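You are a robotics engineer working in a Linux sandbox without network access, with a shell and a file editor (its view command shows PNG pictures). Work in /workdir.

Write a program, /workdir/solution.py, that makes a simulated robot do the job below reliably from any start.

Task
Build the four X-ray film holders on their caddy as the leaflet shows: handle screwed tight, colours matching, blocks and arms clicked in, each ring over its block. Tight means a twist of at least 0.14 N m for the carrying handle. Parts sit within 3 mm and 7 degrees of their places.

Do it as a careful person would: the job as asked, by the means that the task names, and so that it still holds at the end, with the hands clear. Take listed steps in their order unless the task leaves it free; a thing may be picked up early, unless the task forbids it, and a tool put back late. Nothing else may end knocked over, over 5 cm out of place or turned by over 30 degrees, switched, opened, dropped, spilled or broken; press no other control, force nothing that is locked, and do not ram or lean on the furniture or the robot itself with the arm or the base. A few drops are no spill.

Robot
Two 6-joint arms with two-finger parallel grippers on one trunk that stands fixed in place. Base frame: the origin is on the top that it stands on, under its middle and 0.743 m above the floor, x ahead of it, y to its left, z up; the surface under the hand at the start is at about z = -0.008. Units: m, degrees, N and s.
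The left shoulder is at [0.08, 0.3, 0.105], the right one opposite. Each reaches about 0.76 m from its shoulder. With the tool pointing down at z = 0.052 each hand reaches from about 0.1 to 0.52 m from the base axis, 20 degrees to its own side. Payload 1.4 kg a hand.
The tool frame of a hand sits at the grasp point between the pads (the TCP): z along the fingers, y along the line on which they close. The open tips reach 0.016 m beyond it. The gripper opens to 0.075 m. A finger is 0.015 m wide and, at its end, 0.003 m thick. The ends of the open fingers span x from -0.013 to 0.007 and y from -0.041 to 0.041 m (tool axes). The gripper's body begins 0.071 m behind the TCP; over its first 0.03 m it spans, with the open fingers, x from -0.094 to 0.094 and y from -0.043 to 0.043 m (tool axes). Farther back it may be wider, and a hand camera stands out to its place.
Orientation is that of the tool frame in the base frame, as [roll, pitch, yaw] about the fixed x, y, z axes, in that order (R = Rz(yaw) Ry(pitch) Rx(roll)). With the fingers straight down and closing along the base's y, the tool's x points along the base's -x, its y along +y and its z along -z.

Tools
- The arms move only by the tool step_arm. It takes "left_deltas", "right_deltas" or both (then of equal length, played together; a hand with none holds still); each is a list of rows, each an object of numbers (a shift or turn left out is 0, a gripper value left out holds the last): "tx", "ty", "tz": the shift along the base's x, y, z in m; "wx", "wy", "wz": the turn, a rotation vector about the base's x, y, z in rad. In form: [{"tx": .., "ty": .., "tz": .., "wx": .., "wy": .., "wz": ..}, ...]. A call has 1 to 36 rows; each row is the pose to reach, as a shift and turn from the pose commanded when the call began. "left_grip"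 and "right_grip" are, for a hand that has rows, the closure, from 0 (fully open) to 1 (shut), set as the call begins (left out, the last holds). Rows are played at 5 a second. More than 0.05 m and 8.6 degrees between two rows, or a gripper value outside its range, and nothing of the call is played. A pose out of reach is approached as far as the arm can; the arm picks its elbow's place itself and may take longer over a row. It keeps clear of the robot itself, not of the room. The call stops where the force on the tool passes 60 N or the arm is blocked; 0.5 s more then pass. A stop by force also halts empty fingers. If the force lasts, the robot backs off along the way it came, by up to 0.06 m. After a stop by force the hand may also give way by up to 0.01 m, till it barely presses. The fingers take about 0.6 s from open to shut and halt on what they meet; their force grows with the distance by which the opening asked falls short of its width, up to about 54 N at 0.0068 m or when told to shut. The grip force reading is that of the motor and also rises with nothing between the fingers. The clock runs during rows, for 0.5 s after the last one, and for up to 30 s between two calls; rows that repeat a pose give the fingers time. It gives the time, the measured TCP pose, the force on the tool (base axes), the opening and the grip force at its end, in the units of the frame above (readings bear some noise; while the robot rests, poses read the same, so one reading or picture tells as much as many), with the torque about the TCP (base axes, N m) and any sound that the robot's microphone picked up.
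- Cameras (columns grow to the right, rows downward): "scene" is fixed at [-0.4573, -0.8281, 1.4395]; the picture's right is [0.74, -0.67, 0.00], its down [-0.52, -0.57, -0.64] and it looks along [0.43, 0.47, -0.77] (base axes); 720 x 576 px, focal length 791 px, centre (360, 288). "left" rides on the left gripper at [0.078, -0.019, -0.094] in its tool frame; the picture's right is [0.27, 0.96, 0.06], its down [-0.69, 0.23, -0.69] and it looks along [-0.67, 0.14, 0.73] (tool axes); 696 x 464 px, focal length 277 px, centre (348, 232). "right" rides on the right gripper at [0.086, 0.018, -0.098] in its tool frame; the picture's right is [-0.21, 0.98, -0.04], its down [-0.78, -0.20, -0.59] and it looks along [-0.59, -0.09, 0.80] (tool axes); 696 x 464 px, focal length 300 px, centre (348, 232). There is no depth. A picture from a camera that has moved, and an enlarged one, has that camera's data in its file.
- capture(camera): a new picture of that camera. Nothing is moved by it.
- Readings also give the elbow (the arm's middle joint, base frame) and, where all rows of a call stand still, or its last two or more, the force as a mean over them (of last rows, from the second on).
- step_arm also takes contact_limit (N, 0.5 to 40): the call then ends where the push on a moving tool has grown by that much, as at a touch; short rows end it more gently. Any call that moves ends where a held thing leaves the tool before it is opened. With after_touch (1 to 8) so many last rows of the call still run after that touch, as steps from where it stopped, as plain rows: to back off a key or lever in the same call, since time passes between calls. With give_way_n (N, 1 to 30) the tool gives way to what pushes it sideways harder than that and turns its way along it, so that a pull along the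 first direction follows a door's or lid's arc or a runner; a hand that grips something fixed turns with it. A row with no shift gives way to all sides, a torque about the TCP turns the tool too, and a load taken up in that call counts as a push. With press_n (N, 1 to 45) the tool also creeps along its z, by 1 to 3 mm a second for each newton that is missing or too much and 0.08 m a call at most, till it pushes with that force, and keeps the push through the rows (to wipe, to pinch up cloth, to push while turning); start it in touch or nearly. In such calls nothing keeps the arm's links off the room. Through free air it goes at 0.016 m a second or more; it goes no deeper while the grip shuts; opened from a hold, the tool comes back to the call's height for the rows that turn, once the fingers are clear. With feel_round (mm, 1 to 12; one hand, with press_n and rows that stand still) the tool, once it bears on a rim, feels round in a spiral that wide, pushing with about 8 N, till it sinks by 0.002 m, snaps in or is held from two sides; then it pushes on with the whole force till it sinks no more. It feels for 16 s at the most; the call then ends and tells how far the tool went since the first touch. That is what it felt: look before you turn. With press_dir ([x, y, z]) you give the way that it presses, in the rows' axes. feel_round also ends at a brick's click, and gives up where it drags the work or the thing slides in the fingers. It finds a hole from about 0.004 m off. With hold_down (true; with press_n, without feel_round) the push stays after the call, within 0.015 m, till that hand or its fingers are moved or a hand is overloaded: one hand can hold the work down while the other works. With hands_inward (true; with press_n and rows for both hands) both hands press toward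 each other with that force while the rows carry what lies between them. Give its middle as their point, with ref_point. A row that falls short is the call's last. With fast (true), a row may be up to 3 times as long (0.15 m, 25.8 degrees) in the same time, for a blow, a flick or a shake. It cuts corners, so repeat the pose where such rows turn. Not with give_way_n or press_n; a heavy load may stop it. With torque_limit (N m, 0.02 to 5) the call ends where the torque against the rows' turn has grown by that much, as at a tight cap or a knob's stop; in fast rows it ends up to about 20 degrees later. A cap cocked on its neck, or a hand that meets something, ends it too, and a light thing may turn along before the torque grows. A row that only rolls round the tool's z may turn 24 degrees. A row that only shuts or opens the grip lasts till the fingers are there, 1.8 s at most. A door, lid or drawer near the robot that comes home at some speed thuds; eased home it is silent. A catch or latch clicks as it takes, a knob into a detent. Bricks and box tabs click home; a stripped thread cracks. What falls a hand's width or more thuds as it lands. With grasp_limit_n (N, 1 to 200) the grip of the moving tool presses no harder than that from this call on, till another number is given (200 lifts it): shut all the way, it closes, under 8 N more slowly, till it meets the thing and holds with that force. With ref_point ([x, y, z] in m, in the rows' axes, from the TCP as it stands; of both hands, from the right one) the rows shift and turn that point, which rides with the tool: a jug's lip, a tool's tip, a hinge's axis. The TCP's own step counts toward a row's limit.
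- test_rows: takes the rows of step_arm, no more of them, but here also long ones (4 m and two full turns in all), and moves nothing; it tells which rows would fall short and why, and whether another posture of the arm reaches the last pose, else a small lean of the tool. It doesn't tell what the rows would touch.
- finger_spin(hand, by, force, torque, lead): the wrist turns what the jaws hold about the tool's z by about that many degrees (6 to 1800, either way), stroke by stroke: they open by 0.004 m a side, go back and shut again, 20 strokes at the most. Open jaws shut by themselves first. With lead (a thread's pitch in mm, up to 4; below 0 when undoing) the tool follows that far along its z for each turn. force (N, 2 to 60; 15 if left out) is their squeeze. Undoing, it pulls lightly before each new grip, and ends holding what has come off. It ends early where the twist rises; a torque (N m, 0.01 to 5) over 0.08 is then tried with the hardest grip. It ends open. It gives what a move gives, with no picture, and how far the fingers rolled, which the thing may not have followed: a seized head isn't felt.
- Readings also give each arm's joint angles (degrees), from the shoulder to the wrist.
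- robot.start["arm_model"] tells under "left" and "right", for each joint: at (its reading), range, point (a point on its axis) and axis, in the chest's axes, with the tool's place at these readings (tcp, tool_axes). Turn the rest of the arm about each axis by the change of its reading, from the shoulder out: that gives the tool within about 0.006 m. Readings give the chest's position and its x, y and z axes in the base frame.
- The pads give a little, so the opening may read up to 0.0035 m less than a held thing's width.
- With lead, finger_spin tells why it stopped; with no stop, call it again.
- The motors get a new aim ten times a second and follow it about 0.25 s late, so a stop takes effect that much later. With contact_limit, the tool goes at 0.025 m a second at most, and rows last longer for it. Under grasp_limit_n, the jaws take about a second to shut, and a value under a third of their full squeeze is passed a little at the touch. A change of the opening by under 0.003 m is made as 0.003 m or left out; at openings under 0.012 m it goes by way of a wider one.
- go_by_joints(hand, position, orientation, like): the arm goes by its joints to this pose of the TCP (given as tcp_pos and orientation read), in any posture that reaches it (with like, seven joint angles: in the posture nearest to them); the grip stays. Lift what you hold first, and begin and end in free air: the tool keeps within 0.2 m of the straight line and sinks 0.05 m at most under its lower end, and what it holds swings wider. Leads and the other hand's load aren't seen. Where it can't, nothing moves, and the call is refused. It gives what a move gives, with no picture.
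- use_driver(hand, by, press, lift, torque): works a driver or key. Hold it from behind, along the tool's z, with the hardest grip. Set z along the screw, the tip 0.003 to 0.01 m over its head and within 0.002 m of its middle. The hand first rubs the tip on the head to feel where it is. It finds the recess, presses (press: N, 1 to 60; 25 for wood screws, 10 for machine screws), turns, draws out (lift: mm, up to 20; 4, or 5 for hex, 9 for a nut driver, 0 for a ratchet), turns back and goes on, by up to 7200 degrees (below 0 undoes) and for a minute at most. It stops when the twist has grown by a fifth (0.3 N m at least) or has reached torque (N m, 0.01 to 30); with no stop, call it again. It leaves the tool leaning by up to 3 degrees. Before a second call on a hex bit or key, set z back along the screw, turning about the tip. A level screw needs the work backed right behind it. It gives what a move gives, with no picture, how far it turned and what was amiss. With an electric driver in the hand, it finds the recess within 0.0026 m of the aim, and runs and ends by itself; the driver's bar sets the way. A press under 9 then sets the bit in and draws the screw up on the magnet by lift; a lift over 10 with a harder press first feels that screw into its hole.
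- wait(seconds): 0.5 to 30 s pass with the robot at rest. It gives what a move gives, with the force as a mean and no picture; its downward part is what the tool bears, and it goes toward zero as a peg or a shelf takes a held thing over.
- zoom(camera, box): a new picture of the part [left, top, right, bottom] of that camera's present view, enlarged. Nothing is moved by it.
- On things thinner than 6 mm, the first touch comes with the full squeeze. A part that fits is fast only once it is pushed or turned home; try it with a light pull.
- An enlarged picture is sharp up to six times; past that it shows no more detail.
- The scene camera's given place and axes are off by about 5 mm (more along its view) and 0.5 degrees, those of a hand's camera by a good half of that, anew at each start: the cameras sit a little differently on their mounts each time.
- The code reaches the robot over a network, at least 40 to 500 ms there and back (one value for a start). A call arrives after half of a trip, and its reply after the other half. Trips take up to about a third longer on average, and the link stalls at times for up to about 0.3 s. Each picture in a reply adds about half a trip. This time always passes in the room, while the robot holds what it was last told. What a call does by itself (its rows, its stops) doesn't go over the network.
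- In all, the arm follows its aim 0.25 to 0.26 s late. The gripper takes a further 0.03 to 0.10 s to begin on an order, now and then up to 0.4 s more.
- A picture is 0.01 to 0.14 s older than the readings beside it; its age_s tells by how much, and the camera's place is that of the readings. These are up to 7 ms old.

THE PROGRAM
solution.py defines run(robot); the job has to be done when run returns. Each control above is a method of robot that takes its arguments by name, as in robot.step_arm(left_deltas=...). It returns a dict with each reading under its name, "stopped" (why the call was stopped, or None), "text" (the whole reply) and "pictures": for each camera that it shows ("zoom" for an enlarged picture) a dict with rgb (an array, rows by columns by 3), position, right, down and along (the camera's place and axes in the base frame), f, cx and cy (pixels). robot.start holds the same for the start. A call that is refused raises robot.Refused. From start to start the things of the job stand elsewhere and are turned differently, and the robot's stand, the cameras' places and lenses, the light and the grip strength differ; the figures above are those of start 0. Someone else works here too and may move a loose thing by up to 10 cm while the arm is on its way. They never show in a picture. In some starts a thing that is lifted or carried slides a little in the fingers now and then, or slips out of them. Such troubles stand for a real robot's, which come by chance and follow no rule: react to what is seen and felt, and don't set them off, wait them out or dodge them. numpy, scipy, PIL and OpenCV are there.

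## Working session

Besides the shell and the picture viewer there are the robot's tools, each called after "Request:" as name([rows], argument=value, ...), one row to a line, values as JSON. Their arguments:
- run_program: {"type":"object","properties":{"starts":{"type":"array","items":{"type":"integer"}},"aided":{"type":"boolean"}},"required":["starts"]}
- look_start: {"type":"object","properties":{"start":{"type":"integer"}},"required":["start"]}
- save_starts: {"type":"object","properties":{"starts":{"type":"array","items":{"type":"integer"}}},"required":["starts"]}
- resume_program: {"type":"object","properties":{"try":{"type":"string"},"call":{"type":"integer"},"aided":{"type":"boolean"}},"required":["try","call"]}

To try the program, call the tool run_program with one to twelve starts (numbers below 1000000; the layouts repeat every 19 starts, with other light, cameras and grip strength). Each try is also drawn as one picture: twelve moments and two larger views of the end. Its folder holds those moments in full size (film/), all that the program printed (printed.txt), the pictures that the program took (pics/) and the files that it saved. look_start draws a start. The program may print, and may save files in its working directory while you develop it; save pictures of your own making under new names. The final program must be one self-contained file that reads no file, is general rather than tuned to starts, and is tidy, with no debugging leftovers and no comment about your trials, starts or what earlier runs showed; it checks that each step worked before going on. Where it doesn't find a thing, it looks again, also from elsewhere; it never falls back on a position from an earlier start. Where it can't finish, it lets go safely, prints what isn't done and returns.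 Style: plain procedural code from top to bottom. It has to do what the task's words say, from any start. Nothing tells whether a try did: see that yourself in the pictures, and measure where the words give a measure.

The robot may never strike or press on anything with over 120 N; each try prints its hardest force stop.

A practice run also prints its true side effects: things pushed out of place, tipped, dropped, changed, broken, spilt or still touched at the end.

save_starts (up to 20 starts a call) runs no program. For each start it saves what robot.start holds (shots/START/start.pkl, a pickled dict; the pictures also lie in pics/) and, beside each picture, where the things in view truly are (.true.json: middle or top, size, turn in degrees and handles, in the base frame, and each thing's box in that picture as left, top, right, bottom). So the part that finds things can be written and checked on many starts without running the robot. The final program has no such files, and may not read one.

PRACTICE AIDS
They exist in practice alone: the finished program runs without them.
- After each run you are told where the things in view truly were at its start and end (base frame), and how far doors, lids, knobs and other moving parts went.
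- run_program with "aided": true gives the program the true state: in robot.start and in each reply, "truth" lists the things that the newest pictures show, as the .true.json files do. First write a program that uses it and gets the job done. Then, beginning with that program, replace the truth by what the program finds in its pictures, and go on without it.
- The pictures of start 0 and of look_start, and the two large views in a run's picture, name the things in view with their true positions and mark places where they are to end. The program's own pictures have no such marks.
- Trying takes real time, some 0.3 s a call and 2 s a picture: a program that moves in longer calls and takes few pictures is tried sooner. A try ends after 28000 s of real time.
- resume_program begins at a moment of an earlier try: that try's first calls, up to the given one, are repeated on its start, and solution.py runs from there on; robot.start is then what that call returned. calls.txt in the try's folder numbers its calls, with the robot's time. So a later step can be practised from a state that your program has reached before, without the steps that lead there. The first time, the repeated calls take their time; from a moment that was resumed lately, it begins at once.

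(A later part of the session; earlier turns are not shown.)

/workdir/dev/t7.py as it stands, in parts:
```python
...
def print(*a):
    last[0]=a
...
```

Request:
run_program(starts=[78,79,80,82,83,84,85,86,87,88,89,93], aided=false)

```text
start 78: the program ran to its end; ended at 1698 s after 706 calls; force stops 0; side effects: none; picture: runs/048_start78/film.png
truly, at the start (base frame, m): blue aiming ring middle [0.237, -0.21, 0.012], turned -98.0 degrees; yellow aiming ring middle [0.432, -0.303, 0.011], turned 109.0 degrees; red aiming ring middle [0.163, 0.38, 0.004], turned 6.0 degrees; green aiming ring middle [0.337, 0.458, 0.012], turned -91.0 degrees; carrying handle middle [0.4, 0.267, 0.071], turned -7.0 degrees; blue bite block middle [0.29, 0.404, 0.017], turned -40.0 degrees; blue aiming arm middle [0.346, -0.234, 0.013], turned -134.0 degrees; yellow bite block middle [0.425, -0.226, 0.021], turned -116.0 degrees; yellow aiming arm middle [0.322, 0.327, 0.013], turned -165.0 degrees; red bite block middle [0.18, 0.17, 0.017], turned -34.0 degrees; red aiming arm middle [0.513, 0.4, 0.01], turned -16.0 degrees; green bite block middle [0.161, -0.034, 0.013], turned 25.0 degrees; green aiming arm middle [0.52, -0.171, 0.008], turned 149.0 degrees; holder caddy middle [0.356, 0.134, 0.018], turned -91.0 degrees; film holder work board middle [0.356, 0.106, 0.009], turned -91.0 degrees; leaflet middle [0.611, 0.101, 0.13], turned -91.0 degrees
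truly, at the end (base frame, m): blue aiming ring middle [0.404, 0.198, 0.106], turned 89.0 degrees; yellow aiming ring middle [0.401, 0.068, 0.106], turned -95.0 degrees; red aiming ring middle [0.311, 0.2, 0.106], turned 89.0 degrees; green aiming ring middle [0.308, 0.071, 0.106], turned -92.0 degrees; carrying handle middle [0.356, 0.134, 0.085], turned 175.0 degrees; blue bite block middle [0.404, 0.188, 0.035], turned -91.0 degrees; blue aiming arm middle [0.404, 0.215, 0.092], turned -91.0 degrees; yellow bite block middle [0.401, 0.078, 0.035], turned -92.0 degrees; yellow aiming arm middle [0.399, 0.051, 0.092], turned -95.0 degrees; red bite block middle [0.31, 0.19, 0.035], turned -91.0 degrees; red aiming arm middle [0.311, 0.217, 0.092], turned -91.0 degrees; green bite block middle [0.308, 0.081, 0.035], turned -92.0 degrees; green aiming arm middle [0.307, 0.053, 0.092], turned -92.0 degrees; holder caddy middle [0.356, 0.134, 0.018], turned -91.0 degrees; film holder work board middle [0.356, 0.106, 0.009], turned -91.0 degrees; leaflet middle [0.611, 0.101, 0.13], turned -91.0 degrees
The handle is screwed tight.
The green block has clicked in.
The red block has clicked in.
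The yellow block has clicked in.
The blue block has clicked in.
The yellow arm has clicked in.
The blue arm has clicked in.
Trying again because the green arm lies otherwise than it did
The green arm has clicked in.
The red arm has clicked in.
The yellow ring rests on its collar.
The blue ring rests on its collar.
The green ring rests on its collar.
The red ring rests on its collar.

start 79: the program ran to its end; ended at 1191 s after 609 calls; force stops 0; side effects: none; picture: runs/048_start79/film.png
truly, at the start (base frame, m): blue aiming ring middle [0.351, 0.321, 0.007], turned -96.0 degrees; yellow aiming ring middle [0.399, -0.394, 0.007], turned 78.0 degrees; green aiming ring middle [0.251, -0.444, 0.004], turned -169.0 degrees; carrying handle middle [0.448, 0.112, 0.064], turned -46.0 degrees; blue bite block middle [0.164, 0.266, 0.004], turned -124.0 degrees; blue aiming arm middle [0.537, 0.317, 0.004], turned 70.0 degrees; yellow bite block middle [0.322, -0.289, 0.016], turned 144.0 degrees; yellow aiming arm middle [0.48, -0.337, 0.006], turned -30.0 degrees; red bite block middle [0.243, -0.275, 0.016], turned 90.0 degrees; red aiming arm middle [0.417, 0.239, 0.007], turned -106.0 degrees; green aiming arm middle [0.367, -0.295, 0.006], turned 116.0 degrees; film holder work board middle [0.36, -0.045, 0.004], turned -95.0 degrees; holder caddy middle [0.362, -0.018, 0.013], turned -95.0 degrees; leaflet middle [0.613, -0.069, 0.125], turned -95.0 degrees
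truly, at the end (base frame, m): blue aiming ring middle [0.414, 0.04, 0.098], turned 85.0 degrees; red aiming ring middle [0.324, 0.048, 0.098], turned 84.0 degrees; carrying handle middle [0.363, -0.018, 0.078], turned 159.0 degrees; blue bite block middle [0.413, 0.03, 0.029], turned -95.0 degrees; blue aiming arm middle [0.416, 0.056, 0.084], turned -95.0 degrees; red bite block middle [0.323, 0.039, 0.029], turned -95.0 degrees; red aiming arm middle [0.325, 0.065, 0.084], turned -96.0 degrees; green bite block middle [0.313, -0.067, 0.029], turned -95.0 degrees
The handle is screwed tight.
The green block has clicked in.
The red block has clicked in.
The yellow block has clicked in.
Trying again because the left arm did not get where it was sent
The blue block has clicked in.
The yellow arm has clicked in.
The blue arm has clicked in.
The green arm has clicked in.
The red arm has clicked in.
The yellow ring rests on its collar.
The blue ring rests on its collar.
The green ring rests on its collar.
The red ring rests on its collar.

start 80: the program ran to its end; ended at 1189 s after 617 calls; force stops 0; side effects: none; picture: runs/048_start80/film.png
truly, at the start (base frame, m): blue aiming ring middle [0.36, 0.414, 0.008], turned 128.0 degrees; yellow aiming ring middle [0.382, -0.32, 0.008], turned -168.0 degrees; red aiming ring middle [0.159, 0.411, 0.006], turned -95.0 degrees; green aiming ring middle [0.263, -0.248, 0.008], turned -37.0 degrees; carrying handle middle [0.379, 0.218, 0.065], turned -30.0 degrees; blue bite block middle [0.186, 0.332, 0.013], turned 55.0 degrees; blue aiming arm middle [0.445, 0.28, 0.008], turned -172.0 degrees; yellow bite block middle [0.493, -0.227, 0.014], turned 115.0 degrees; yellow aiming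 arm middle [0.444, -0.163, 0.008], turned -3.0 degrees; red bite block middle [0.249, 0.431, 0.017], turned 147.0 degrees; red aiming arm middle [0.461, 0.367, 0.008], turned 43.0 degrees; green bite block middle [0.165, -0.184, 0.013], turned 126.0 degrees; green aiming arm middle [0.273, -0.138, 0.008], turned -23.0 degrees; holder caddy middle [0.323, 0.084, 0.014], turned -89.0 degrees; film holder work board middle [0.324, 0.058, 0.005], turned -89.0 degrees; leaflet middle [0.593, 0.07, 0.126], turned -90.0 degrees
truly, at the end (base frame, m): blue aiming ring middle [0.367, 0.148, 0.099], turned 92.0 degrees; yellow aiming ring middle [0.369, 0.023, 0.099], turned -90.0 degrees; red aiming ring middle [0.276, 0.146, 0.099], turned 91.0 degrees; green aiming ring middle [0.279, 0.021, 0.099], turned -88.0 degrees; carrying handle middle [0.323, 0.084, 0.078], turned 71.0 degrees; blue bite block middle [0.367, 0.138, 0.03], turned -88.0 degrees; blue aiming arm middle [0.366, 0.164, 0.085], turned -88.0 degrees; yellow bite block middle [0.369, 0.032, 0.03], turned -89.0 degrees; yellow aiming arm middle [0.369, 0.006, 0.085], turned -90.0 degrees; red bite block middle [0.276, 0.136, 0.03], turned -88.0 degrees; red aiming arm middle [0.276, 0.162, 0.085], turned -89.0 degrees; green bite block middle [0.279, 0.03, 0.03], turned -88.0 degrees; green aiming arm middle [0.279, 0.004, 0.085], turned -88.0 degrees; holder caddy middle [0.323, 0.084, 0.014], turned -89.0 degrees; leaflet middle [0.593, 0.07, 0.126], turned -90.0 degrees; film holder work board middle [0.324, 0.058, 0.005], turned -89.0 degrees
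The handle is screwed tight.
The green block has clicked in.
The red block has clicked in.
Trying again because the yellow block is not where it was
The yellow block has clicked in.
Trying again because the blue block lies otherwise than it did
The blue block has clicked in.
The yellow arm has clicked in.
The blue arm has clicked in.
The green arm has clicked in.
The red arm has clicked in.
The yellow ring rests on its collar.
The blue ring rests on its collar.
The green ring rests on its collar.
The red ring rests on its collar.

start 82: the program ran to its end; ended at 1213 s after 579 calls; force stops 0; side effects: none; picture: runs/048_start82/film.png
truly, at the start (base frame, m): blue aiming ring middle [0.364, 0.456, 0.003], turned 76.0 degrees; yellow aiming ring middle [0.376, -0.275, 0.006], turned -50.0 degrees; red aiming ring middle [0.209, 0.442, 0.003], turned -63.0 degrees; green aiming ring middle [0.23, -0.305, 0.006], turned 140.0 degrees; carrying handle middle [0.375, 0.205, 0.062], turned 155.0 degrees; blue bite block middle [0.183, 0.337, 0.011], turned 44.0 degrees; blue aiming arm middle [0.272, 0.42, 0.002], turned -136.0 degrees; yellow bite block middle [0.525, -0.211, 0.011], turned -118.0 degrees; yellow aiming arm middle [0.368, -0.347, -0.002], turned -116.0 degrees; red bite block middle [0.188, 0.15, 0.013], turned -43.0 degrees; red aiming arm middle [0.296, 0.258, 0.006], turned 130.0 degrees; green bite block middle [0.133, -0.133, 0.007], turned 10.0 degrees; green aiming arm middle [0.501, -0.353, -0.002], turned 77.0 degrees; film holder work board middle [0.346, 0.044, 0.002], turned -86.0 degrees; holder caddy middle [0.344, 0.071, 0.011], turned -86.0 degrees; leaflet middle [0.608, 0.048, 0.124], turned -85.0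 degrees
truly, at the end (base frame, m): blue aiming ring middle [0.385, 0.136, 0.096], turned 94.0 degrees; yellow aiming ring middle [0.393, 0.012, 0.096], turned -87.0 degrees; red aiming ring middle [0.295, 0.131, 0.096], turned 94.0 degrees; green aiming ring middle [0.303, 0.007, 0.096], turned -87.0 degrees; carrying handle middle [0.344, 0.071, 0.076], turned 72.0 degrees; blue bite block middle [0.386, 0.126, 0.028], turned -86.0 degrees; blue aiming arm middle [0.384, 0.152, 0.082], turned -86.0 degrees; yellow bite block middle [0.392, 0.022, 0.028], turned -87.0 degrees; yellow aiming arm middle [0.393, -0.004, 0.082], turned -87.0 degrees; red bite block middle [0.296, 0.121, 0.028], turned -87.0 degrees; red aiming arm middle [0.295, 0.147, 0.082], turned -86.0 degrees; green bite block middle [0.303, 0.016, 0.028], turned -86.0 degrees; green aiming arm middle [0.304, -0.01, 0.082], turned -87.0 degrees; holder caddy middle [0.344, 0.071, 0.011], turned -87.0 degrees
Trying again because the handle lies otherwise than it did
The handle is screwed tight.
The green block has clicked in.
The red block has clicked in.
The yellow block has clicked in.
The blue block has clicked in.
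The yellow arm has clicked in.
The blue arm has clicked in.
The green arm has clicked in.
The red arm has clicked in.
The yellow ring rests on its collar.
The blue ring rests on its collar.
The green ring rests on its collar.
The red ring rests on its collar.

start 83: the program ran to its end; ended at 1535 s after 745 calls; force stops 0; side effects: none; picture: runs/048_start83/film.png
truly, at the start (base frame, m): blue aiming ring middle [0.316, 0.385, 0.003], turned 4.0 degrees; yellow aiming ring middle [0.276, 0.271, 0.006], turned -24.0 degrees; red aiming ring middle [0.423, -0.376, 0.006], turned -73.0 degrees; green aiming ring middle [0.228, -0.423, 0.003], turned -38.0 degrees; carrying handle middle [0.387, 0.147, 0.063], turned -118.0 degrees; blue bite block middle [0.195, 0.324, 0.007], turned -36.0 degrees; blue aiming arm middle [0.394, 0.389, 0.002], turned 146.0 degrees; yellow bite block middle [0.304, -0.283, 0.015], turned -9.0 degrees; yellow aiming arm middle [0.343, -0.298, 0.006], turned 175.0 degrees; red bite block middle [0.237, 0.155, 0.015], turned -117.0 degrees; red aiming arm middle [0.31, 0.17, 0.006], turned 18.0 degrees; green bite block middle [0.229, -0.198, 0.015], turned -73.0 degrees; green aiming arm middle [0.311, -0.149, 0.006], turned -95.0 degrees; film holder work board middle [0.346, -0.021, 0.002], turned -92.0 degrees; holder caddy middle [0.347, 0.006, 0.012], turned -92.0 degrees; leaflet middle [0.605, -0.044, 0.124], turned -91.0 degrees
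truly, at the end (base frame, m): blue aiming ring middle [0.395, 0.068, 0.098], turned 88.0 degrees; yellow aiming ring middle [0.391, -0.058, 0.098], turned -92.0 degrees; red aiming ring middle [0.304, 0.071, 0.098], turned 87.0 degrees; green aiming ring middle [0.3, -0.055, 0.098], turned -92.0 degrees; carrying handle middle [0.347, 0.006, 0.077], turned -71.0 degrees; blue bite block middle [0.395, 0.058, 0.028], turned -91.0 degrees; blue aiming arm middle [0.395, 0.085, 0.084], turned -92.0 degrees; yellow bite block middle [0.391, -0.049, 0.028], turned -92.0 degrees; yellow aiming arm middle [0.39, -0.075, 0.084], turned -92.0 degrees; red bite block middle [0.303, 0.061, 0.028], turned -92.0 degrees; red aiming arm middle [0.305, 0.088, 0.084], turned -93.0 degrees; green bite block middle [0.3, -0.046, 0.028], turned -91.0 degrees; green aiming arm middle [0.299, -0.072, 0.084], turned -92.0 degrees
The handle is screwed tight.
The green block has clicked in.
The red block has clicked in.
The yellow block has clicked in.
The blue block has clicked in.
The yellow arm has clicked in.
Trying again because the left arm can't reach that far
The blue arm has clicked in.
The green arm has clicked in.
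The red arm has clicked in.
The yellow ring rests on its collar.
The blue ring rests on its collar.
The green ring rests on its collar.
The red ring rests on its collar.

start 84: the program ran to its end; ended at 1950 s after 853 calls; force stops 0; side effects: none; picture: runs/048_start84/film.png
truly, at the start (base frame, m): blue aiming ring middle [0.451, 0.451, 0.011], turned -40.0 degrees; yellow aiming ring middle [0.489, -0.224, 0.011], turned -88.0 degrees; red aiming ring middle [0.232, 0.432, 0.011], turned 25.0 degrees; green aiming ring middle [0.249, -0.258, 0.011], turned -180.0 degrees; carrying handle middle [0.409, 0.285, 0.068], turned -126.0 degrees; blue bite block middle [0.288, 0.334, 0.016], turned 119.0 degrees; blue aiming arm middle [0.336, 0.501, 0.009], turned -103.0 degrees; yellow bite block middle [0.261, -0.113, 0.02], turned -75.0 degrees; yellow aiming arm middle [0.533, -0.132, 0.008], turned 166.0 degrees; red bite block middle [0.147, 0.227, 0.012], turned 58.0 degrees; red aiming arm middle [0.338, 0.362, 0.011], turned 15.0 degrees; green bite block middle [0.367, -0.252, 0.02], turned 79.0 degrees; green aiming arm middle [0.42, -0.149, 0.058], turned -87.0 degrees; holder caddy middle [0.36, 0.135, 0.017], turned -87.0 degrees; film holder work board middle [0.362, 0.108, 0.008], turned -87.0 degrees; leaflet middle [0.616, 0.123, 0.129], turned -87.0 degrees
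truly, at the end (base frame, m): blue aiming ring middle [0.401, 0.2, 0.102], turned 94.0 degrees; yellow aiming ring middle [0.408, 0.075, 0.102], turned -87.0 degrees; red aiming ring middle [0.31, 0.195, 0.102], turned 94.0 degrees; green aiming ring middle [0.318, 0.07, 0.102], turned -88.0 degrees; carrying handle middle [0.359, 0.135, 0.082], turned 97.0 degrees; blue bite block middle [0.401, 0.191, 0.034], turned -87.0 degrees; blue aiming arm middle [0.4, 0.217, 0.089], turned -86.0 degrees; yellow bite block middle [0.408, 0.085, 0.034], turned -87.0 degrees; yellow aiming arm middle [0.409, 0.058, 0.089], turned -87.0 degrees; red bite block middle [0.311, 0.185, 0.034], turned -87.0 degrees; red aiming arm middle [0.309, 0.211, 0.089], turned -86.0 degrees; green bite block middle [0.317, 0.079, 0.034], turned -86.0 degrees; green aiming arm middle [0.318, 0.053, 0.089], turned -88.0 degrees; holder caddy middle [0.359, 0.135, 0.017], turned -87.0 degrees; film holder work board middle [0.362, 0.108, 0.008], turned -87.0 degrees; leaflet middle [0.616, 0.123, 0.129], turned -87.0 degrees
The handle is screwed tight.
Trying again because the green block lies otherwise than it did
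The green block has clicked in.
Trying again because the red block lies otherwise than it did
Trying again because the red block lies otherwise than it did
Trying again because the red block lies otherwise than it did
Trying again because the red block lies otherwise than it did
Trying again because the red block lies otherwise than it did
The red block has clicked in.
Trying again because the yellow block lies otherwise than it did
The yellow block has clicked in.
Trying again because the blue block lies otherwise than it did
The blue block has clicked in.
The yellow arm has clicked in.
The blue arm has clicked in.
The green arm has clicked in.
Trying again because the red arm is not where it was
The red arm has clicked in.
Trying again because the caddy is not where it was
The yellow ring rests on its collar.
The blue ring rests on its collar.
Trying again because the green ring lies otherwise than it did
The green ring rests on its collar.
The red ring rests on its collar.

start 85: the program ran to its end; ended at 1762 s after 844 calls; force stops 0; side effects: none; picture: runs/048_start85/film.png
truly, at the start (base frame, m): blue aiming ring middle [0.503, 0.325, 0.005], turned -84.0 degrees; yellow aiming ring middle [0.381, -0.367, 0.007], turned 168.0 degrees; red aiming ring middle [0.279, 0.353, 0.007], turned 95.0 degrees; green aiming ring middle [0.184, -0.421, 0.005], turned 109.0 degrees; carrying handle middle [0.391, 0.136, 0.065], turned -102.0 degrees; blue bite block middle [0.203, 0.305, 0.011], turned -179.0 degrees; blue aiming arm middle [0.427, 0.365, 0.006], turned -177.0 degrees; yellow bite block middle [0.201, 0.207, 0.015], turned -136.0 degrees; yellow aiming arm middle [0.364, -0.422, 0.005], turned 21.0 degrees; red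 bite block middle [0.299, -0.213, 0.015], turned -175.0 degrees; red aiming arm middle [0.402, 0.209, 0.007], turned -173.0 degrees; green aiming arm middle [0.29, -0.305, 0.007], turned 103.0 degrees; leaflet middle [0.592, -0.071, 0.124], turned -94.0 degrees; film holder work board middle [0.33, -0.026, 0.003], turned -93.0 degrees; holder caddy middle [0.331, 0.001, 0.012], turned -93.0 degrees
truly, at the end (base frame, m): blue aiming ring middle [0.38, 0.065, 0.1], turned 88.0 degrees; yellow aiming ring middle [0.376, -0.063, 0.1], turned -94.0 degrees; red aiming ring middle [0.288, 0.068, 0.1], turned 88.0 degrees; green aiming ring middle [0.283, -0.06, 0.1], turned -92.0 degrees; carrying handle middle [0.332, 0.002, 0.079], turned -174.0 degrees; blue bite block middle [0.38, 0.055, 0.029], turned -92.0 degrees; blue aiming arm middle [0.381, 0.082, 0.085], turned -92.0 degrees; yellow bite block middle [0.376, -0.053, 0.029], turned -92.0 degrees; yellow aiming arm middle [0.375, -0.08, 0.085], turned -94.0 degrees; red bite block middle [0.288, 0.058, 0.029], turned -92.0 degrees; red aiming arm middle [0.289, 0.085, 0.085], turned -92.0 degrees; green bite block middle [0.284, -0.05, 0.029], turned -92.0 degrees; green aiming arm middle [0.283, -0.077, 0.085], turned -92.0 degrees; leaflet middle [0.592, -0.071, 0.124], turned -94.0 degrees
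The handle is screwed tight.
The green block has clicked in.
The red block has clicked in.
The yellow block has clicked in.
The blue block has clicked in.
The yellow arm has clicked in.
The blue arm has clicked in.
Trying again because there is no room for the hand at the green arm
The green arm has clicked in.
Trying again because the red arm lies otherwise than it did
The red arm has clicked in.
The yellow ring rests on its collar.
Trying again because the blue ring lies otherwise than it did
The blue ring rests on its collar.
The green ring rests on its collar.
The red ring rests on its collar.

start 86: the program ran to its end; ended at 1156 s after 611 calls; force stops 0; side effects: none; picture: runs/048_start86/film.png
truly, at the start (base frame, m): yellow aiming ring middle [0.357, -0.29, 0.006], turned 54.0 degrees; red aiming ring middle [0.251, 0.391, 0.006], turned 81.0 degrees; green aiming ring middle [0.38, 0.446, 0.006], turned 120.0 degrees; carrying handle middle [0.418, 0.231, 0.062], turned -75.0 degrees; blue bite block middle [0.216, 0.31, 0.006], turned 117.0 degrees; blue aiming arm middle [0.486, 0.336, 0.006], turned -130.0 degrees; yellow bite block middle [0.3, -0.157, 0.014], turned 175.0 degrees; yellow aiming arm middle [0.456, -0.239, 0.004], turned -122.0 degrees; red bite block middle [0.254, 0.216, 0.014], turned -8.0 degrees; red aiming arm middle [0.335, 0.347, 0.006], turned -86.0 degrees; green bite block middle [0.105, -0.022, 0.007], turned 108.0 degrees; green aiming arm middle [0.447, -0.311, -0.002], turned -97.0 degrees; holder caddy middle [0.356, 0.104, 0.011], turned -96.0 degrees; film holder work board middle [0.354, 0.078, 0.002], turned -96.0 degrees; leaflet middle [0.613, 0.04, 0.124], turned -96.0 degrees
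truly, at the end (base frame, m): blue aiming ring middle [0.407, 0.161, 0.095], turned 84.0 degrees; yellow aiming ring middle [0.394, 0.038, 0.095], turned -97.0 degrees; red aiming ring middle [0.318, 0.17, 0.095], turned 84.0 degrees; green aiming ring middle [0.305, 0.047, 0.095], turned -95.0 degrees; carrying handle middle [0.356, 0.104, 0.075], turned 66.0 degrees; blue bite block middle [0.406, 0.151, 0.028], turned -96.0 degrees; blue aiming arm middle [0.409, 0.177, 0.082], turned -96.0 degrees; yellow bite block middle [0.395, 0.047, 0.028], turned -96.0 degrees; yellow aiming arm middle [0.392, 0.021, 0.082], turned -97.0 degrees; red bite block middle [0.317, 0.16, 0.028], turned -96.0 degrees; red aiming arm middle [0.32, 0.186, 0.082], turned -96.0 degrees; green bite block middle [0.306, 0.056, 0.028], turned -96.0 degrees; green aiming arm middle [0.304, 0.031, 0.082], turned -95.0 degrees; holder caddy middle [0.356, 0.104, 0.011], turned -96.0 degrees; film holder work board middle [0.354, 0.078, 0.002], turned -96.0 degrees
The handle is screwed tight.
The green block has clicked in.
The red block has clicked in.
The yellow block has clicked in.
Trying again because the blue block lies otherwise than it did
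The blue block has clicked in.
The yellow arm has clicked in.
The blue arm has clicked in.
The green arm has clicked in.
The red arm has clicked in.
The yellow ring rests on its collar.
The blue ring rests on its collar.
The green ring rests on its collar.
The red ring rests on its collar.

start 87: the program ran to its end; ended at 1586 s after 691 calls; force stops 0; side effects: none; picture: runs/048_start87/film.png
truly, at the start (base frame, m): blue aiming ring middle [0.515, 0.286, 0.007], turned -91.0 degrees; yellow aiming ring middle [0.381, -0.402, 0.006], turned 68.0 degrees; red aiming ring middle [0.256, 0.397, 0.0], turned 10.0 degrees; green aiming ring middle [0.192, -0.347, 0.005], turned 63.0 degrees; carrying handle middle [0.432, 0.134, 0.062], turned -52.0 degrees; blue bite block middle [0.284, 0.231, 0.012], turned -150.0 degrees; blue aiming arm middle [0.429, 0.336, 0.007], turned -177.0 degrees; yellow bite block middle [0.263, -0.181, 0.016], turned 96.0 degrees; yellow aiming arm middle [0.46, -0.412, 0.004], turned -13.0 degrees; red bite block middle [0.226, 0.278, 0.014], turned -120.0 degrees; red aiming arm middle [0.393, 0.207, 0.013], turned -78.0 degrees; green bite block middle [0.323, -0.283, 0.016], turned 163.0 degrees; green aiming arm middle [0.493, -0.278, 0.006], turned -44.0 degrees; film holder work board middle [0.363, -0.016, 0.004], turned -92.0 degrees; holder caddy middle [0.364, 0.01, 0.013], turned -92.0 degrees; leaflet middle [0.618, -0.027, 0.126], turned -92.0 degrees
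truly, at the end (base frame, m): blue aiming ring middle [0.41, 0.069, 0.096], turned 87.0 degrees; yellow aiming ring middle [0.405, -0.053, 0.096], turned -93.0 degrees; red aiming ring middle [0.323, 0.072, 0.096], turned 88.0 degrees; green aiming ring middle [0.317, -0.049, 0.096], turned -93.0 degrees; carrying handle middle [0.364, 0.01, 0.075], turned -12.0 degrees; blue bite block middle [0.41, 0.059, 0.029], turned -92.0 degrees; blue aiming arm middle [0.411, 0.085, 0.082], turned -93.0 degrees; yellow bite block middle [0.406, -0.044, 0.029], turned -93.0 degrees; yellow aiming arm middle [0.404, -0.069, 0.082], turned -93.0 degrees; red bite block middle [0.322, 0.063, 0.029], turned -93.0 degrees; red aiming arm middle [0.323, 0.088, 0.082], turned -92.0 degrees; green bite block middle [0.318, -0.04, 0.029], turned -93.0 degrees; green aiming arm middle [0.317, -0.065, 0.082], turned -93.0 degrees
The handle is screwed tight.
The green block has clicked in.
The red block has clicked in.
The yellow block has clicked in.
The blue block has clicked in.
The yellow arm has clicked in.
The blue arm has clicked in.
The green arm has clicked in.
The red arm has clicked in.
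The yellow ring rests on its collar.
The blue ring rests on its collar.
The green ring rests on its collar.
The red ring rests on its collar.

start 88: the program ran to its end; ended at 1724 s after 745 calls; force stops 0; side effects: none; picture: runs/048_start88/film.png
truly, at the start (base frame, m): blue aiming ring middle [0.485, 0.294, 0.006], turned -1.0 degrees; yellow aiming ring middle [0.473, -0.379, 0.004], turned -149.0 degrees; red aiming ring middle [0.181, 0.311, 0.005], turned 6.0 degrees; green aiming ring middle [0.223, -0.466, -0.001], turned 98.0 degrees; carrying handle middle [0.369, 0.134, 0.062], turned -81.0 degrees; blue bite block middle [0.18, 0.019, 0.008], turned -83.0 degrees; blue aiming arm middle [0.373, 0.361, 0.002], turned 43.0 degrees; yellow bite block middle [0.269, -0.244, 0.015], turned -45.0 degrees; yellow aiming arm middle [0.276, -0.278, 0.008], turned -166.0 degrees; red bite block middle [0.171, 0.136, 0.012], turned 136.0 degrees; red aiming arm middle [0.31, 0.204, 0.007], turned 164.0 degrees; green aiming arm middle [0.371, -0.257, 0.044], turned 130.0 degrees; film holder work board middle [0.325, -0.045, 0.004], turned -93.0 degrees; holder caddy middle [0.326, -0.018, 0.013], turned -93.0 degrees; leaflet middle [0.59, -0.039, 0.125], turned -92.0 degrees
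truly, at the end (base frame, m): blue aiming ring middle [0.373, 0.042, 0.096], turned 88.0 degrees; yellow aiming ring middle [0.368, -0.081, 0.096], turned -93.0 degrees; red aiming ring middle [0.284, 0.046, 0.096], turned 87.0 degrees; green aiming ring middle [0.279, -0.077, 0.096], turned -95.0 degrees; carrying handle middle [0.326, -0.018, 0.076], turned -87.0 degrees; blue bite block middle [0.373, 0.032, 0.029], turned -92.0 degrees; blue aiming arm middle [0.374, 0.058, 0.082], turned -92.0 degrees; yellow bite block middle [0.368, -0.071, 0.029], turned -93.0 degrees; yellow aiming arm middle [0.367, -0.097, 0.082], turned -93.0 degrees; red bite block middle [0.284, 0.036, 0.029], turned -93.0 degrees; red aiming arm middle [0.286, 0.062, 0.082], turned -93.0 degrees; green bite block middle [0.28, -0.067, 0.029], turned -93.0 degrees; green aiming arm middle [0.278, -0.093, 0.082], turned -95.0 degrees
The handle is screwed tight.
Trying again because the green block is not where it was
The green block has clicked in.
The red block has clicked in.
The yellow block has clicked in.
Trying again because the blue block lies otherwise than it did
The blue block has clicked in.
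The yellow arm has clicked in.
The blue arm has clicked in.
Trying again because the green arm is not where it was
The green arm has clicked in.
The red arm has clicked in.
The yellow ring rests on its collar.
The blue ring rests on its collar.
The green ring rests on its collar.
The red ring rests on its collar.

start 89: the program ran to its end; ended at 1429 s after 693 calls; force stops 0; side effects: none; picture: runs/048_start89/film.png
truly, at the start (base frame, m): blue aiming ring middle [0.426, 0.309, 0.007], turned -51.0 degrees; yellow aiming ring middle [0.356, -0.379, 0.007], turned -66.0 degrees; red aiming ring middle [0.162, 0.121, -0.001], turned 140.0 degrees; green aiming ring middle [0.186, -0.363, 0.007], turned -49.0 degrees; carrying handle middle [0.444, 0.108, 0.063], turned -160.0 degrees; blue bite block middle [0.327, -0.247, 0.011], turned 180.0 degrees; blue aiming arm middle [0.339, 0.324, 0.005], turned 2.0 degrees; yellow bite block middle [0.288, 0.182, 0.015], turned -58.0 degrees; yellow aiming arm middle [0.42, -0.343, 0.007], turned -176.0 degrees; red bite block middle [0.243, -0.2, 0.015], turned -33.0 degrees; red aiming arm middle [0.402, 0.206, 0.017], turned 87.0 degrees; green bite block middle [0.304, 0.265, 0.015], turned 144.0 degrees; green aiming arm middle [0.308, -0.166, 0.007], turned -131.0 degrees; film holder work board middle [0.355, -0.043, 0.003], turned -96.0 degrees; holder caddy middle [0.358, -0.016, 0.012], turned -96.0 degrees; leaflet middle [0.609, -0.068, 0.125], turned -96.0 degrees
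truly, at the end (base frame, m): blue aiming ring middle [0.41, 0.041, 0.097], turned 84.0 degrees; yellow aiming ring middle [0.395, -0.083, 0.097], turned -97.0 degrees; red aiming ring middle [0.32, 0.051, 0.097], turned 84.0 degrees; green aiming ring middle [0.306, -0.072, 0.097], turned -97.0 degrees; carrying handle middle [0.358, -0.016, 0.076], turned -81.0 degrees; blue bite block middle [0.408, 0.031, 0.029], turned -97.0 degrees; blue aiming arm middle [0.411, 0.057, 0.083], turned -96.0 degrees; yellow bite block middle [0.396, -0.073, 0.029], turned -96.0 degrees; yellow aiming arm middle [0.393, -0.099, 0.083], turned -97.0 degrees; red bite block middle [0.319, 0.042, 0.029], turned -97.0 degrees; red aiming arm middle [0.322, 0.067, 0.083], turned -96.0 degrees; green aiming arm middle [0.304, -0.088, 0.083], turned -97.0 degrees
The handle is screwed tight.
Trying again because the green block lies otherwise than it did
The green block has clicked in.
The red block has clicked in.
The yellow block has clicked in.
Trying again because the blue block lies otherwise than it did
The blue block has clicked in.
The yellow arm has clicked in.
The blue arm has clicked in.
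The green arm has clicked in.
The red arm has clicked in.
The yellow ring rests on its collar.
The blue ring rests on its collar.
The green ring rests on its collar.
The red ring rests on its collar.

start 93: the program ran to its end; ended at 1311 s after 669 calls; force stops 0; side effects: none; picture: runs/048_start93/film.png
truly, at the start (base frame, m): blue aiming ring middle [0.397, 0.539, 0.006], turned 28.0 degrees; yellow aiming ring middle [0.296, -0.178, 0.01], turned -131.0 degrees; red aiming ring middle [0.228, 0.534, 0.008], turned 115.0 degrees; green aiming ring middle [0.227, -0.234, 0.01], turned 80.0 degrees; carrying handle middle [0.381, 0.288, 0.065], turned 168.0 degrees; blue bite block middle [0.18, 0.307, 0.011], turned -67.0 degrees; blue aiming arm middle [0.471, 0.43, 0.008], turned -13.0 degrees; yellow bite block middle [0.473, -0.136, 0.018], turned -61.0 degrees; yellow aiming arm middle [0.48, -0.227, 0.008], turned 162.0 degrees; red bite block middle [0.246, 0.397, 0.019], turned 32.0 degrees; red aiming arm middle [0.318, 0.44, 0.011], turned 178.0 degrees; green bite block middle [0.171, 0.004, 0.015], turned -70.0 degrees; green aiming arm middle [0.398, -0.205, 0.011], turned -165.0 degrees; holder caddy middle [0.329, 0.164, 0.016], turned -90.0 degrees; film holder work board middle [0.329, 0.138, 0.007], turned -90.0 degrees; leaflet middle [0.59, 0.143, 0.129], turned -91.0 degrees
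truly, at the end (base frame, m): blue aiming ring middle [0.373, 0.224, 0.098], turned 90.0 degrees; yellow aiming ring middle [0.372, 0.103, 0.098], turned -91.0 degrees; red aiming ring middle [0.285, 0.224, 0.098], turned 91.0 degrees; green aiming ring middle [0.286, 0.103, 0.098], turned -89.0 degrees; carrying handle middle [0.329, 0.164, 0.078], turned 35.0 degrees; blue bite block middle [0.373, 0.215, 0.032], turned -90.0 degrees; blue aiming arm middle [0.373, 0.24, 0.085], turned -90.0 degrees; yellow bite block middle [0.373, 0.113, 0.032], turned -90.0 degrees; yellow aiming arm middle [0.373, 0.087, 0.085], turned -91.0 degrees; red bite block middle [0.285, 0.215, 0.032], turned -90.0 degrees; red aiming arm middle [0.285, 0.24, 0.085], turned -89.0 degrees; green bite block middle [0.285, 0.113, 0.032], turned -90.0 degrees; green aiming arm middle [0.286, 0.087, 0.085], turned -89.0 degrees; holder caddy middle [0.329, 0.164, 0.016], turned -90.0 degrees; film holder work board middle [0.329, 0.138, 0.007], turned -90.0 degrees; leaflet middle [0.59, 0.143, 0.129], turned -91.0 degrees
The handle is screwed tight.
Trying again because the green block lies otherwise than it did
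The green block has clicked in.
The red block has clicked in.
The yellow block has clicked in.
The blue block has clicked in.
The yellow arm has clicked in.
The blue arm has clicked in.
The green arm has clicked in.
Trying again because there is no room for the hand at the red arm
The red arm has clicked in.
The yellow ring rests on its collar.
The blue ring rests on its collar.
The green ring rests on its collar.
The red ring rests on its collar.
```

```bash
cd /workdir; md5sum solution.py; ls runs/048_start79 runs/048_start79/film; ls runs/048_start79/pics | tail -12; head -5 runs/048_start79/calls.txt | cut -c1-300; grep -n -i -E "snap|thud|torque" runs/048_start79/calls.txt | cut -c1-260 | head -30
```

```text
9c2db697716c53f3ae78020457954f9a  solution.py
runs/048_start79:
calls.txt
film
film.png
pics
printed.txt
solution.py

runs/048_start79/film:
00_0s.png
01_45s.png
02_95s.png
03_142s.png
04_205s.png
05_286s.png
06_395s.png
07_550s.png
08_755s.png
09_883s.png
10_1033s.png
11_1191s.png
643_zoom.json
643_zoom.png
653_zoom.json
653_zoom.png
654_left.json
654_left.png
656_zoom.json
656_zoom.png
657_left.json
657_left.png
664_zoom.json
664_zoom.png
1 2.3 s step_arm
2 3.9 s step_arm
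3 5.9 s step_arm
4 6.8 s go_by_joints
5 8.8 s step_arm
```

View /workdir/runs/048_start79/film.png

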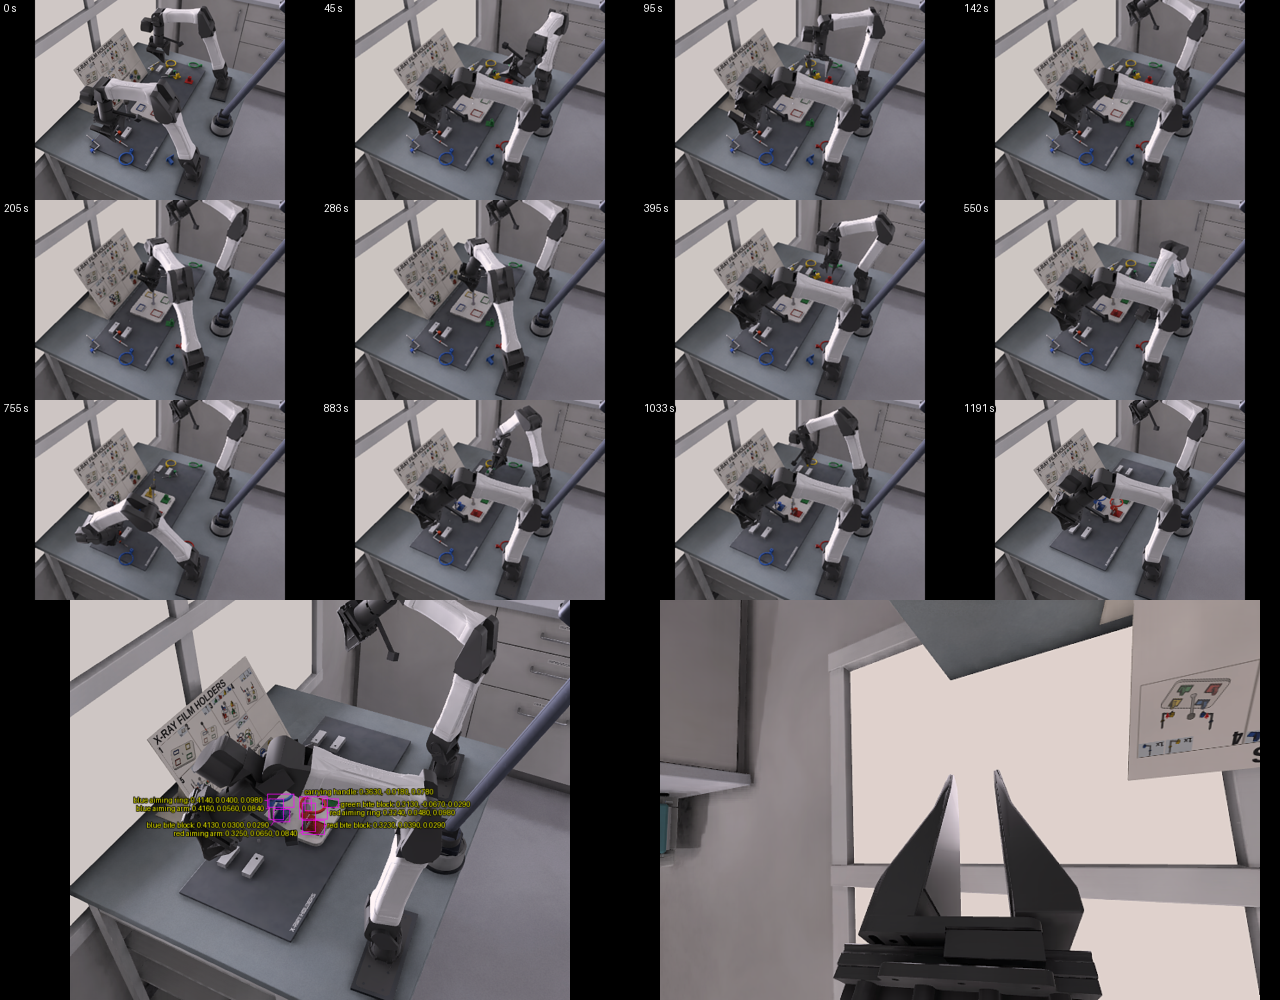

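```bash
cd /workdir; python3 - <<'EOF'
import glob,re
from PIL import Image,ImageDraw
rows=[]
for s in (79,89):
    fs=sorted(glob.glob(f'runs/048_start{s}/pics/*.png'),key=lambda f:int(f.split('/')[-1].split('_')[0]))
    wide=[f for f in fs if 'zoom' not in f]
    print([f.split('/')[-1] for f in fs[-14:]])
    r=[f for f in wide if 'right' in f][-1]
    zs=[f for f in fs if fs.index(f)>fs.index(r)][0]
    rows.append([wide[-1],r,zs])
W,H=640,427
im=Image.new('RGB',(W*3,H*2))
for j,r in enumerate(rows):
    for i,f in enumerate(r):
        p=Image.open(f).convert('RGB').resize((W,H));ImageDraw.Draw(p).text((4,4),f[5:],fill=(255,255,0));im.paste(p,(i*W,j*H))
im.save('/tmp/end_79_89.png')
EOF
for s in 78 79 80 82 83 84 85 86 87 88 89 93; do echo $s $(cut -d' ' -f4- runs/048_start$s/calls.txt | sort | uniq -c | tr '\n' ' ') retries $(grep -c Trying runs/048_start$s/printed.txt); done; sed -n 2095,2166p solution.py
```

```text
['610_left.png', '617_zoom.png', '620_zoom.png', '627_zoom.png', '628_right.png', '631_zoom.png', '632_right.png', '639_zoom.png', '643_zoom.png', '653_zoom.png', '654_left.png', '656_zoom.png', '657_left.png', '664_zoom.png']
['692_left.png', '699_zoom.png', '702_zoom.png', '711_zoom.png', '712_right.png', '715_zoom.png', '716_right.png', '724_zoom.png', '726_zoom.png', '737_zoom.png', '738_right.png', '743_zoom.png', '744_right.png', '751_zoom.png']
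78 68 capture 4 go_by_joints 525 step_arm 109 zoom retries 1
79 56 capture 6 go_by_joints 455 step_arm 92 zoom retries 1
80 59 capture 5 go_by_joints 454 step_arm 99 zoom retries 2
82 59 capture 5 go_by_joints 418 step_arm 97 zoom retries 1
83 76 capture 4 go_by_joints 557 step_arm 108 zoom retries 1
84 79 capture 9 go_by_joints 619 step_arm 146 zoom retries 11
85 78 capture 8 go_by_joints 639 step_arm 119 zoom retries 3
86 53 capture 5 go_by_joints 461 step_arm 92 zoom retries 1
87 86 capture 4 go_by_joints 497 step_arm 104 zoom retries 0
88 78 capture 4 go_by_joints 543 step_arm 120 zoom retries 3
89 51 capture 7 go_by_joints 544 step_arm 91 zoom retries 2
93 58 capture 5 go_by_joints 506 step_arm 100 zoom retries 2
# ---------------------------------------------------------------- screwing

STROKE_STEP = 7.5 * DEG
KNOB_SPARE = 8 * MM
TIGHT = 0.14         # N m
SCREW_PUSH = 5       # N


def round_stud(T, angles):
    stud = pose(S["things"]["caddy"]["T"][:3, 3])
    return stud @ turn(Z, angles) @ inv(stud) @ T


def free_arc(hand, T, step, count=32):
    """The postures through which the open hand can swing round the stud from a pose, in so many steps at most."""
    q, room = postures(hand, round_stud(T, step * np.arange(count + 1)))
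    balls = tool_balls(hand, S[hand]["held"]["width"] + 2 * KNOB_SPARE)
    gaps = clearance(hand, np.nan_to_num(q), balls, in_the_way(hand, ["handle"]))
    return q[:1 + ((room > 3 * DEG) & (gaps > 6 * MM))[1:].cumprod().sum()]


def led(hand, q, force):
    """Commands that take the arm along postures against its friction while it pushes down."""
    leads = DEAD_BAND * np.clip(np.diff(q, axis=0) / (0.3 * DEG), -1, 1)
    return [posture + lead + strain(hand, posture, force, np.zeros(3)) for posture, lead in zip(q[1:], leads)]


def creep(hand, opening, count, limit=np.inf):
    """Turns on in small steps, until the twist passes the limit. Returns the twists that were read."""
    twists = []
    set_jaws(hand, opening, grasp_limit_n=200)
    for aim in led(hand, free_arc(hand, tool_pose(hand), -2 * DEG, count), 0 if opening else SCREW_PUSH):
        if max(twists, default=0) > limit or not play(hand, [aim] * 3):
            break
        twists.append(S["reply"][hand + "_torque"][2])
    return np.array(twists)


def is_tight(hand, wide):
    """Tells whether the handle withstands well over the twist asked for, beyond the friction of the empty wrist."""
    play(hand, [S[hand]["q"]] * 2)
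    friction = creep(hand, wide, 3).max(initial=0.15)
    twists = creep(hand, 0, 16, friction + 1.8 * TIGHT) - friction
    return (twists > 1.8 * TIGHT).any() or (twists > 1.1 * TIGHT).sum() > 5


def screw_tight(hand, part):
    """Turns the handle on stroke by stroke, until it is tight."""
    T, wide, turned = tool_pose(hand), part["width"] + 2 * KNOB_SPARE, 0.0
    for _ in range(36):
        set_jaws(hand, 0, grasp_limit_n=36)
        check_grip(hand)
        q = free_arc(hand, T, -STROKE_STEP)
        ran_free = len(q) < 2 or play(hand, led(hand, q, SCREW_PUSH), torque_limit=1.2 * TIGHT)
        S["tight"] = (not ran_free or S["reply"][hand + "_torque"][2] > 1.4 * TIGHT) and is_tight(hand, wide)
        if S["tight"]:
            return
        steps = effort(q, S[hand]["q"]).argmin()
        turned += steps * STROKE_STEP
        if turned > 2600 * DEG:
            break
        play(hand, [S[hand]["q"]] * 2, wide)
        T = pose(place(on_caddy(0, 0, KNOB), 1.5 * MM * Z), forward(hand, q[steps])[:3, :3]) @ pose(-KNOB_PINCH * MM)
        q = free_arc(hand, T, STROKE_STEP)
        play(hand, [q[0], *led(hand, q, 0)])
        T = forward(hand, q[-1])
        if abs(T[2, 3] - tool_pose(hand)[2, 3]) > 2 * MM:
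            shift(hand, (T[2, 3] - tool_pose(hand)[2, 3]) * Z)
    raise Setback("the handle did not get tight")


# ---------------------------------------------------------------- the job
```

View /tmp/end_79_89.png

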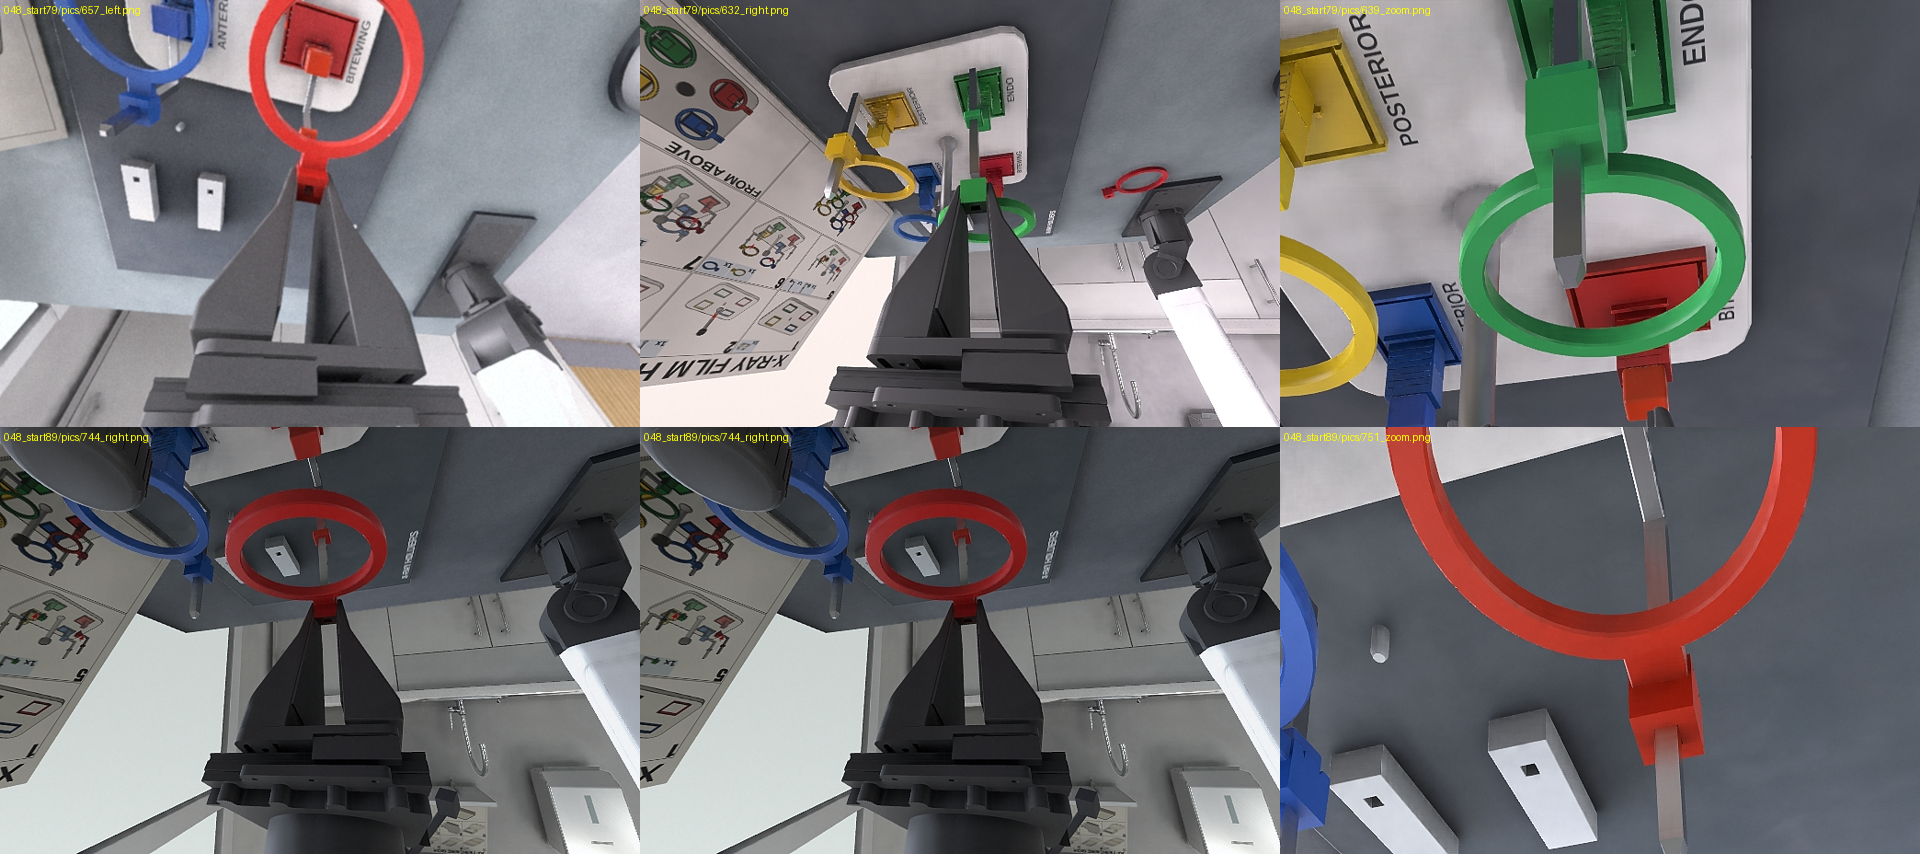

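```bash
cd /workdir; python3 - <<'EOF'
import glob,re,json,numpy as np
from PIL import Image,ImageDraw
fs=sorted(glob.glob('runs/048_start84/pics/*.png'),key=lambda f:int(f.split('/')[-1].split('_')[0]))
sel=[]
for f in fs:
    if 'zoom' not in f: continue
    a=np.asarray(Image.open(f).convert('RGB')).astype(int);h,w,_=a.shape;c=a[h//4:3*h//4,w//4:3*w//4]
    red=((c[...,0]>1.7*c[...,1])&(c[...,0]>1.7*c[...,2])&(c[...,0]>60)).mean()
    n=int(f.split('/')[-1].split('_')[0])
    if red>0.06 and 230<n<480: sel.append(f)
print([f.split('/')[-1][:3] for f in sel])
W,H=290,193
sel=sel[:30]
im=Image.new('RGB',(W*6,H*((len(sel)+5)//6)))
for i,f in enumerate(sel):
    p=Image.open(f).convert('RGB').resize((W,H));ImageDraw.Draw(p).text((4,4),f.split('/')[-1],fill=(255,255,0));im.paste(p,(i%6*W,i//6*H))
im.save('/tmp/red84.png')
EOF
grep -n "def look_again" -A28 solution.py
```

```text
['238', '244', '247', '253', '257', '262', '278', '286', '290', '304', '309', '312', '320', '327', '330', '336', '340', '347', '353', '360', '374', '376', '380', '383', '391', '394']
1838:def look_again(hand, part, usually_shown=0.55):
1839-    """The pose of a loose part, from a close look at where it was."""
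1840-    lose(part)
1841-    was, body = part["last"], part["body"]
1842-    close = photograph(hand, place(was, body["points"]), 14 * MM)
1843-    views = [(close, screens_for(hand))]
1844-    T, score, _ = best_fit(views, body, [was], 6 * MM, usually_shown=usually_shown)
1845-    if score < 0.85:
1846-        T, score, _ = best_fit(views, body, [T, *poses_to_try(close, part, was)], 7 * MM, usually_shown=usually_shown)
1847-    if score < 0.55 and found_in_pocket(*views[0], part):
1848-        return part["T"]
1849-    if score < 0.55:
1850-        raise Setback("the %s is not where it was" % part["name"])
1851-    part["T"] = settled(part, T)
1852-    return T
1853-
1854-
1855-def mounted_parts():
1856-    return [t for t in S["things"].values() if t.get("mounted")]
1857-
1858-
1859-def work_body():
1860-    """The caddy with all that is mounted on it, as one body."""
1861-    names = [part["name"] for part in mounted_parts()]
1862-    if S.get("work", {}).get("names") != names:
1863-        solids = [(tone, place(seat_on_caddy(part["kind"], part["colour"]), points))
1864-                  for part in mounted_parts() if part["kind"] != "ring" for tone, points in part["solids"]]
1865-        S["work"] = dict(shape(caddy_solids() + solids, S["scale"]), names=names)
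1866-    return S["work"]
```

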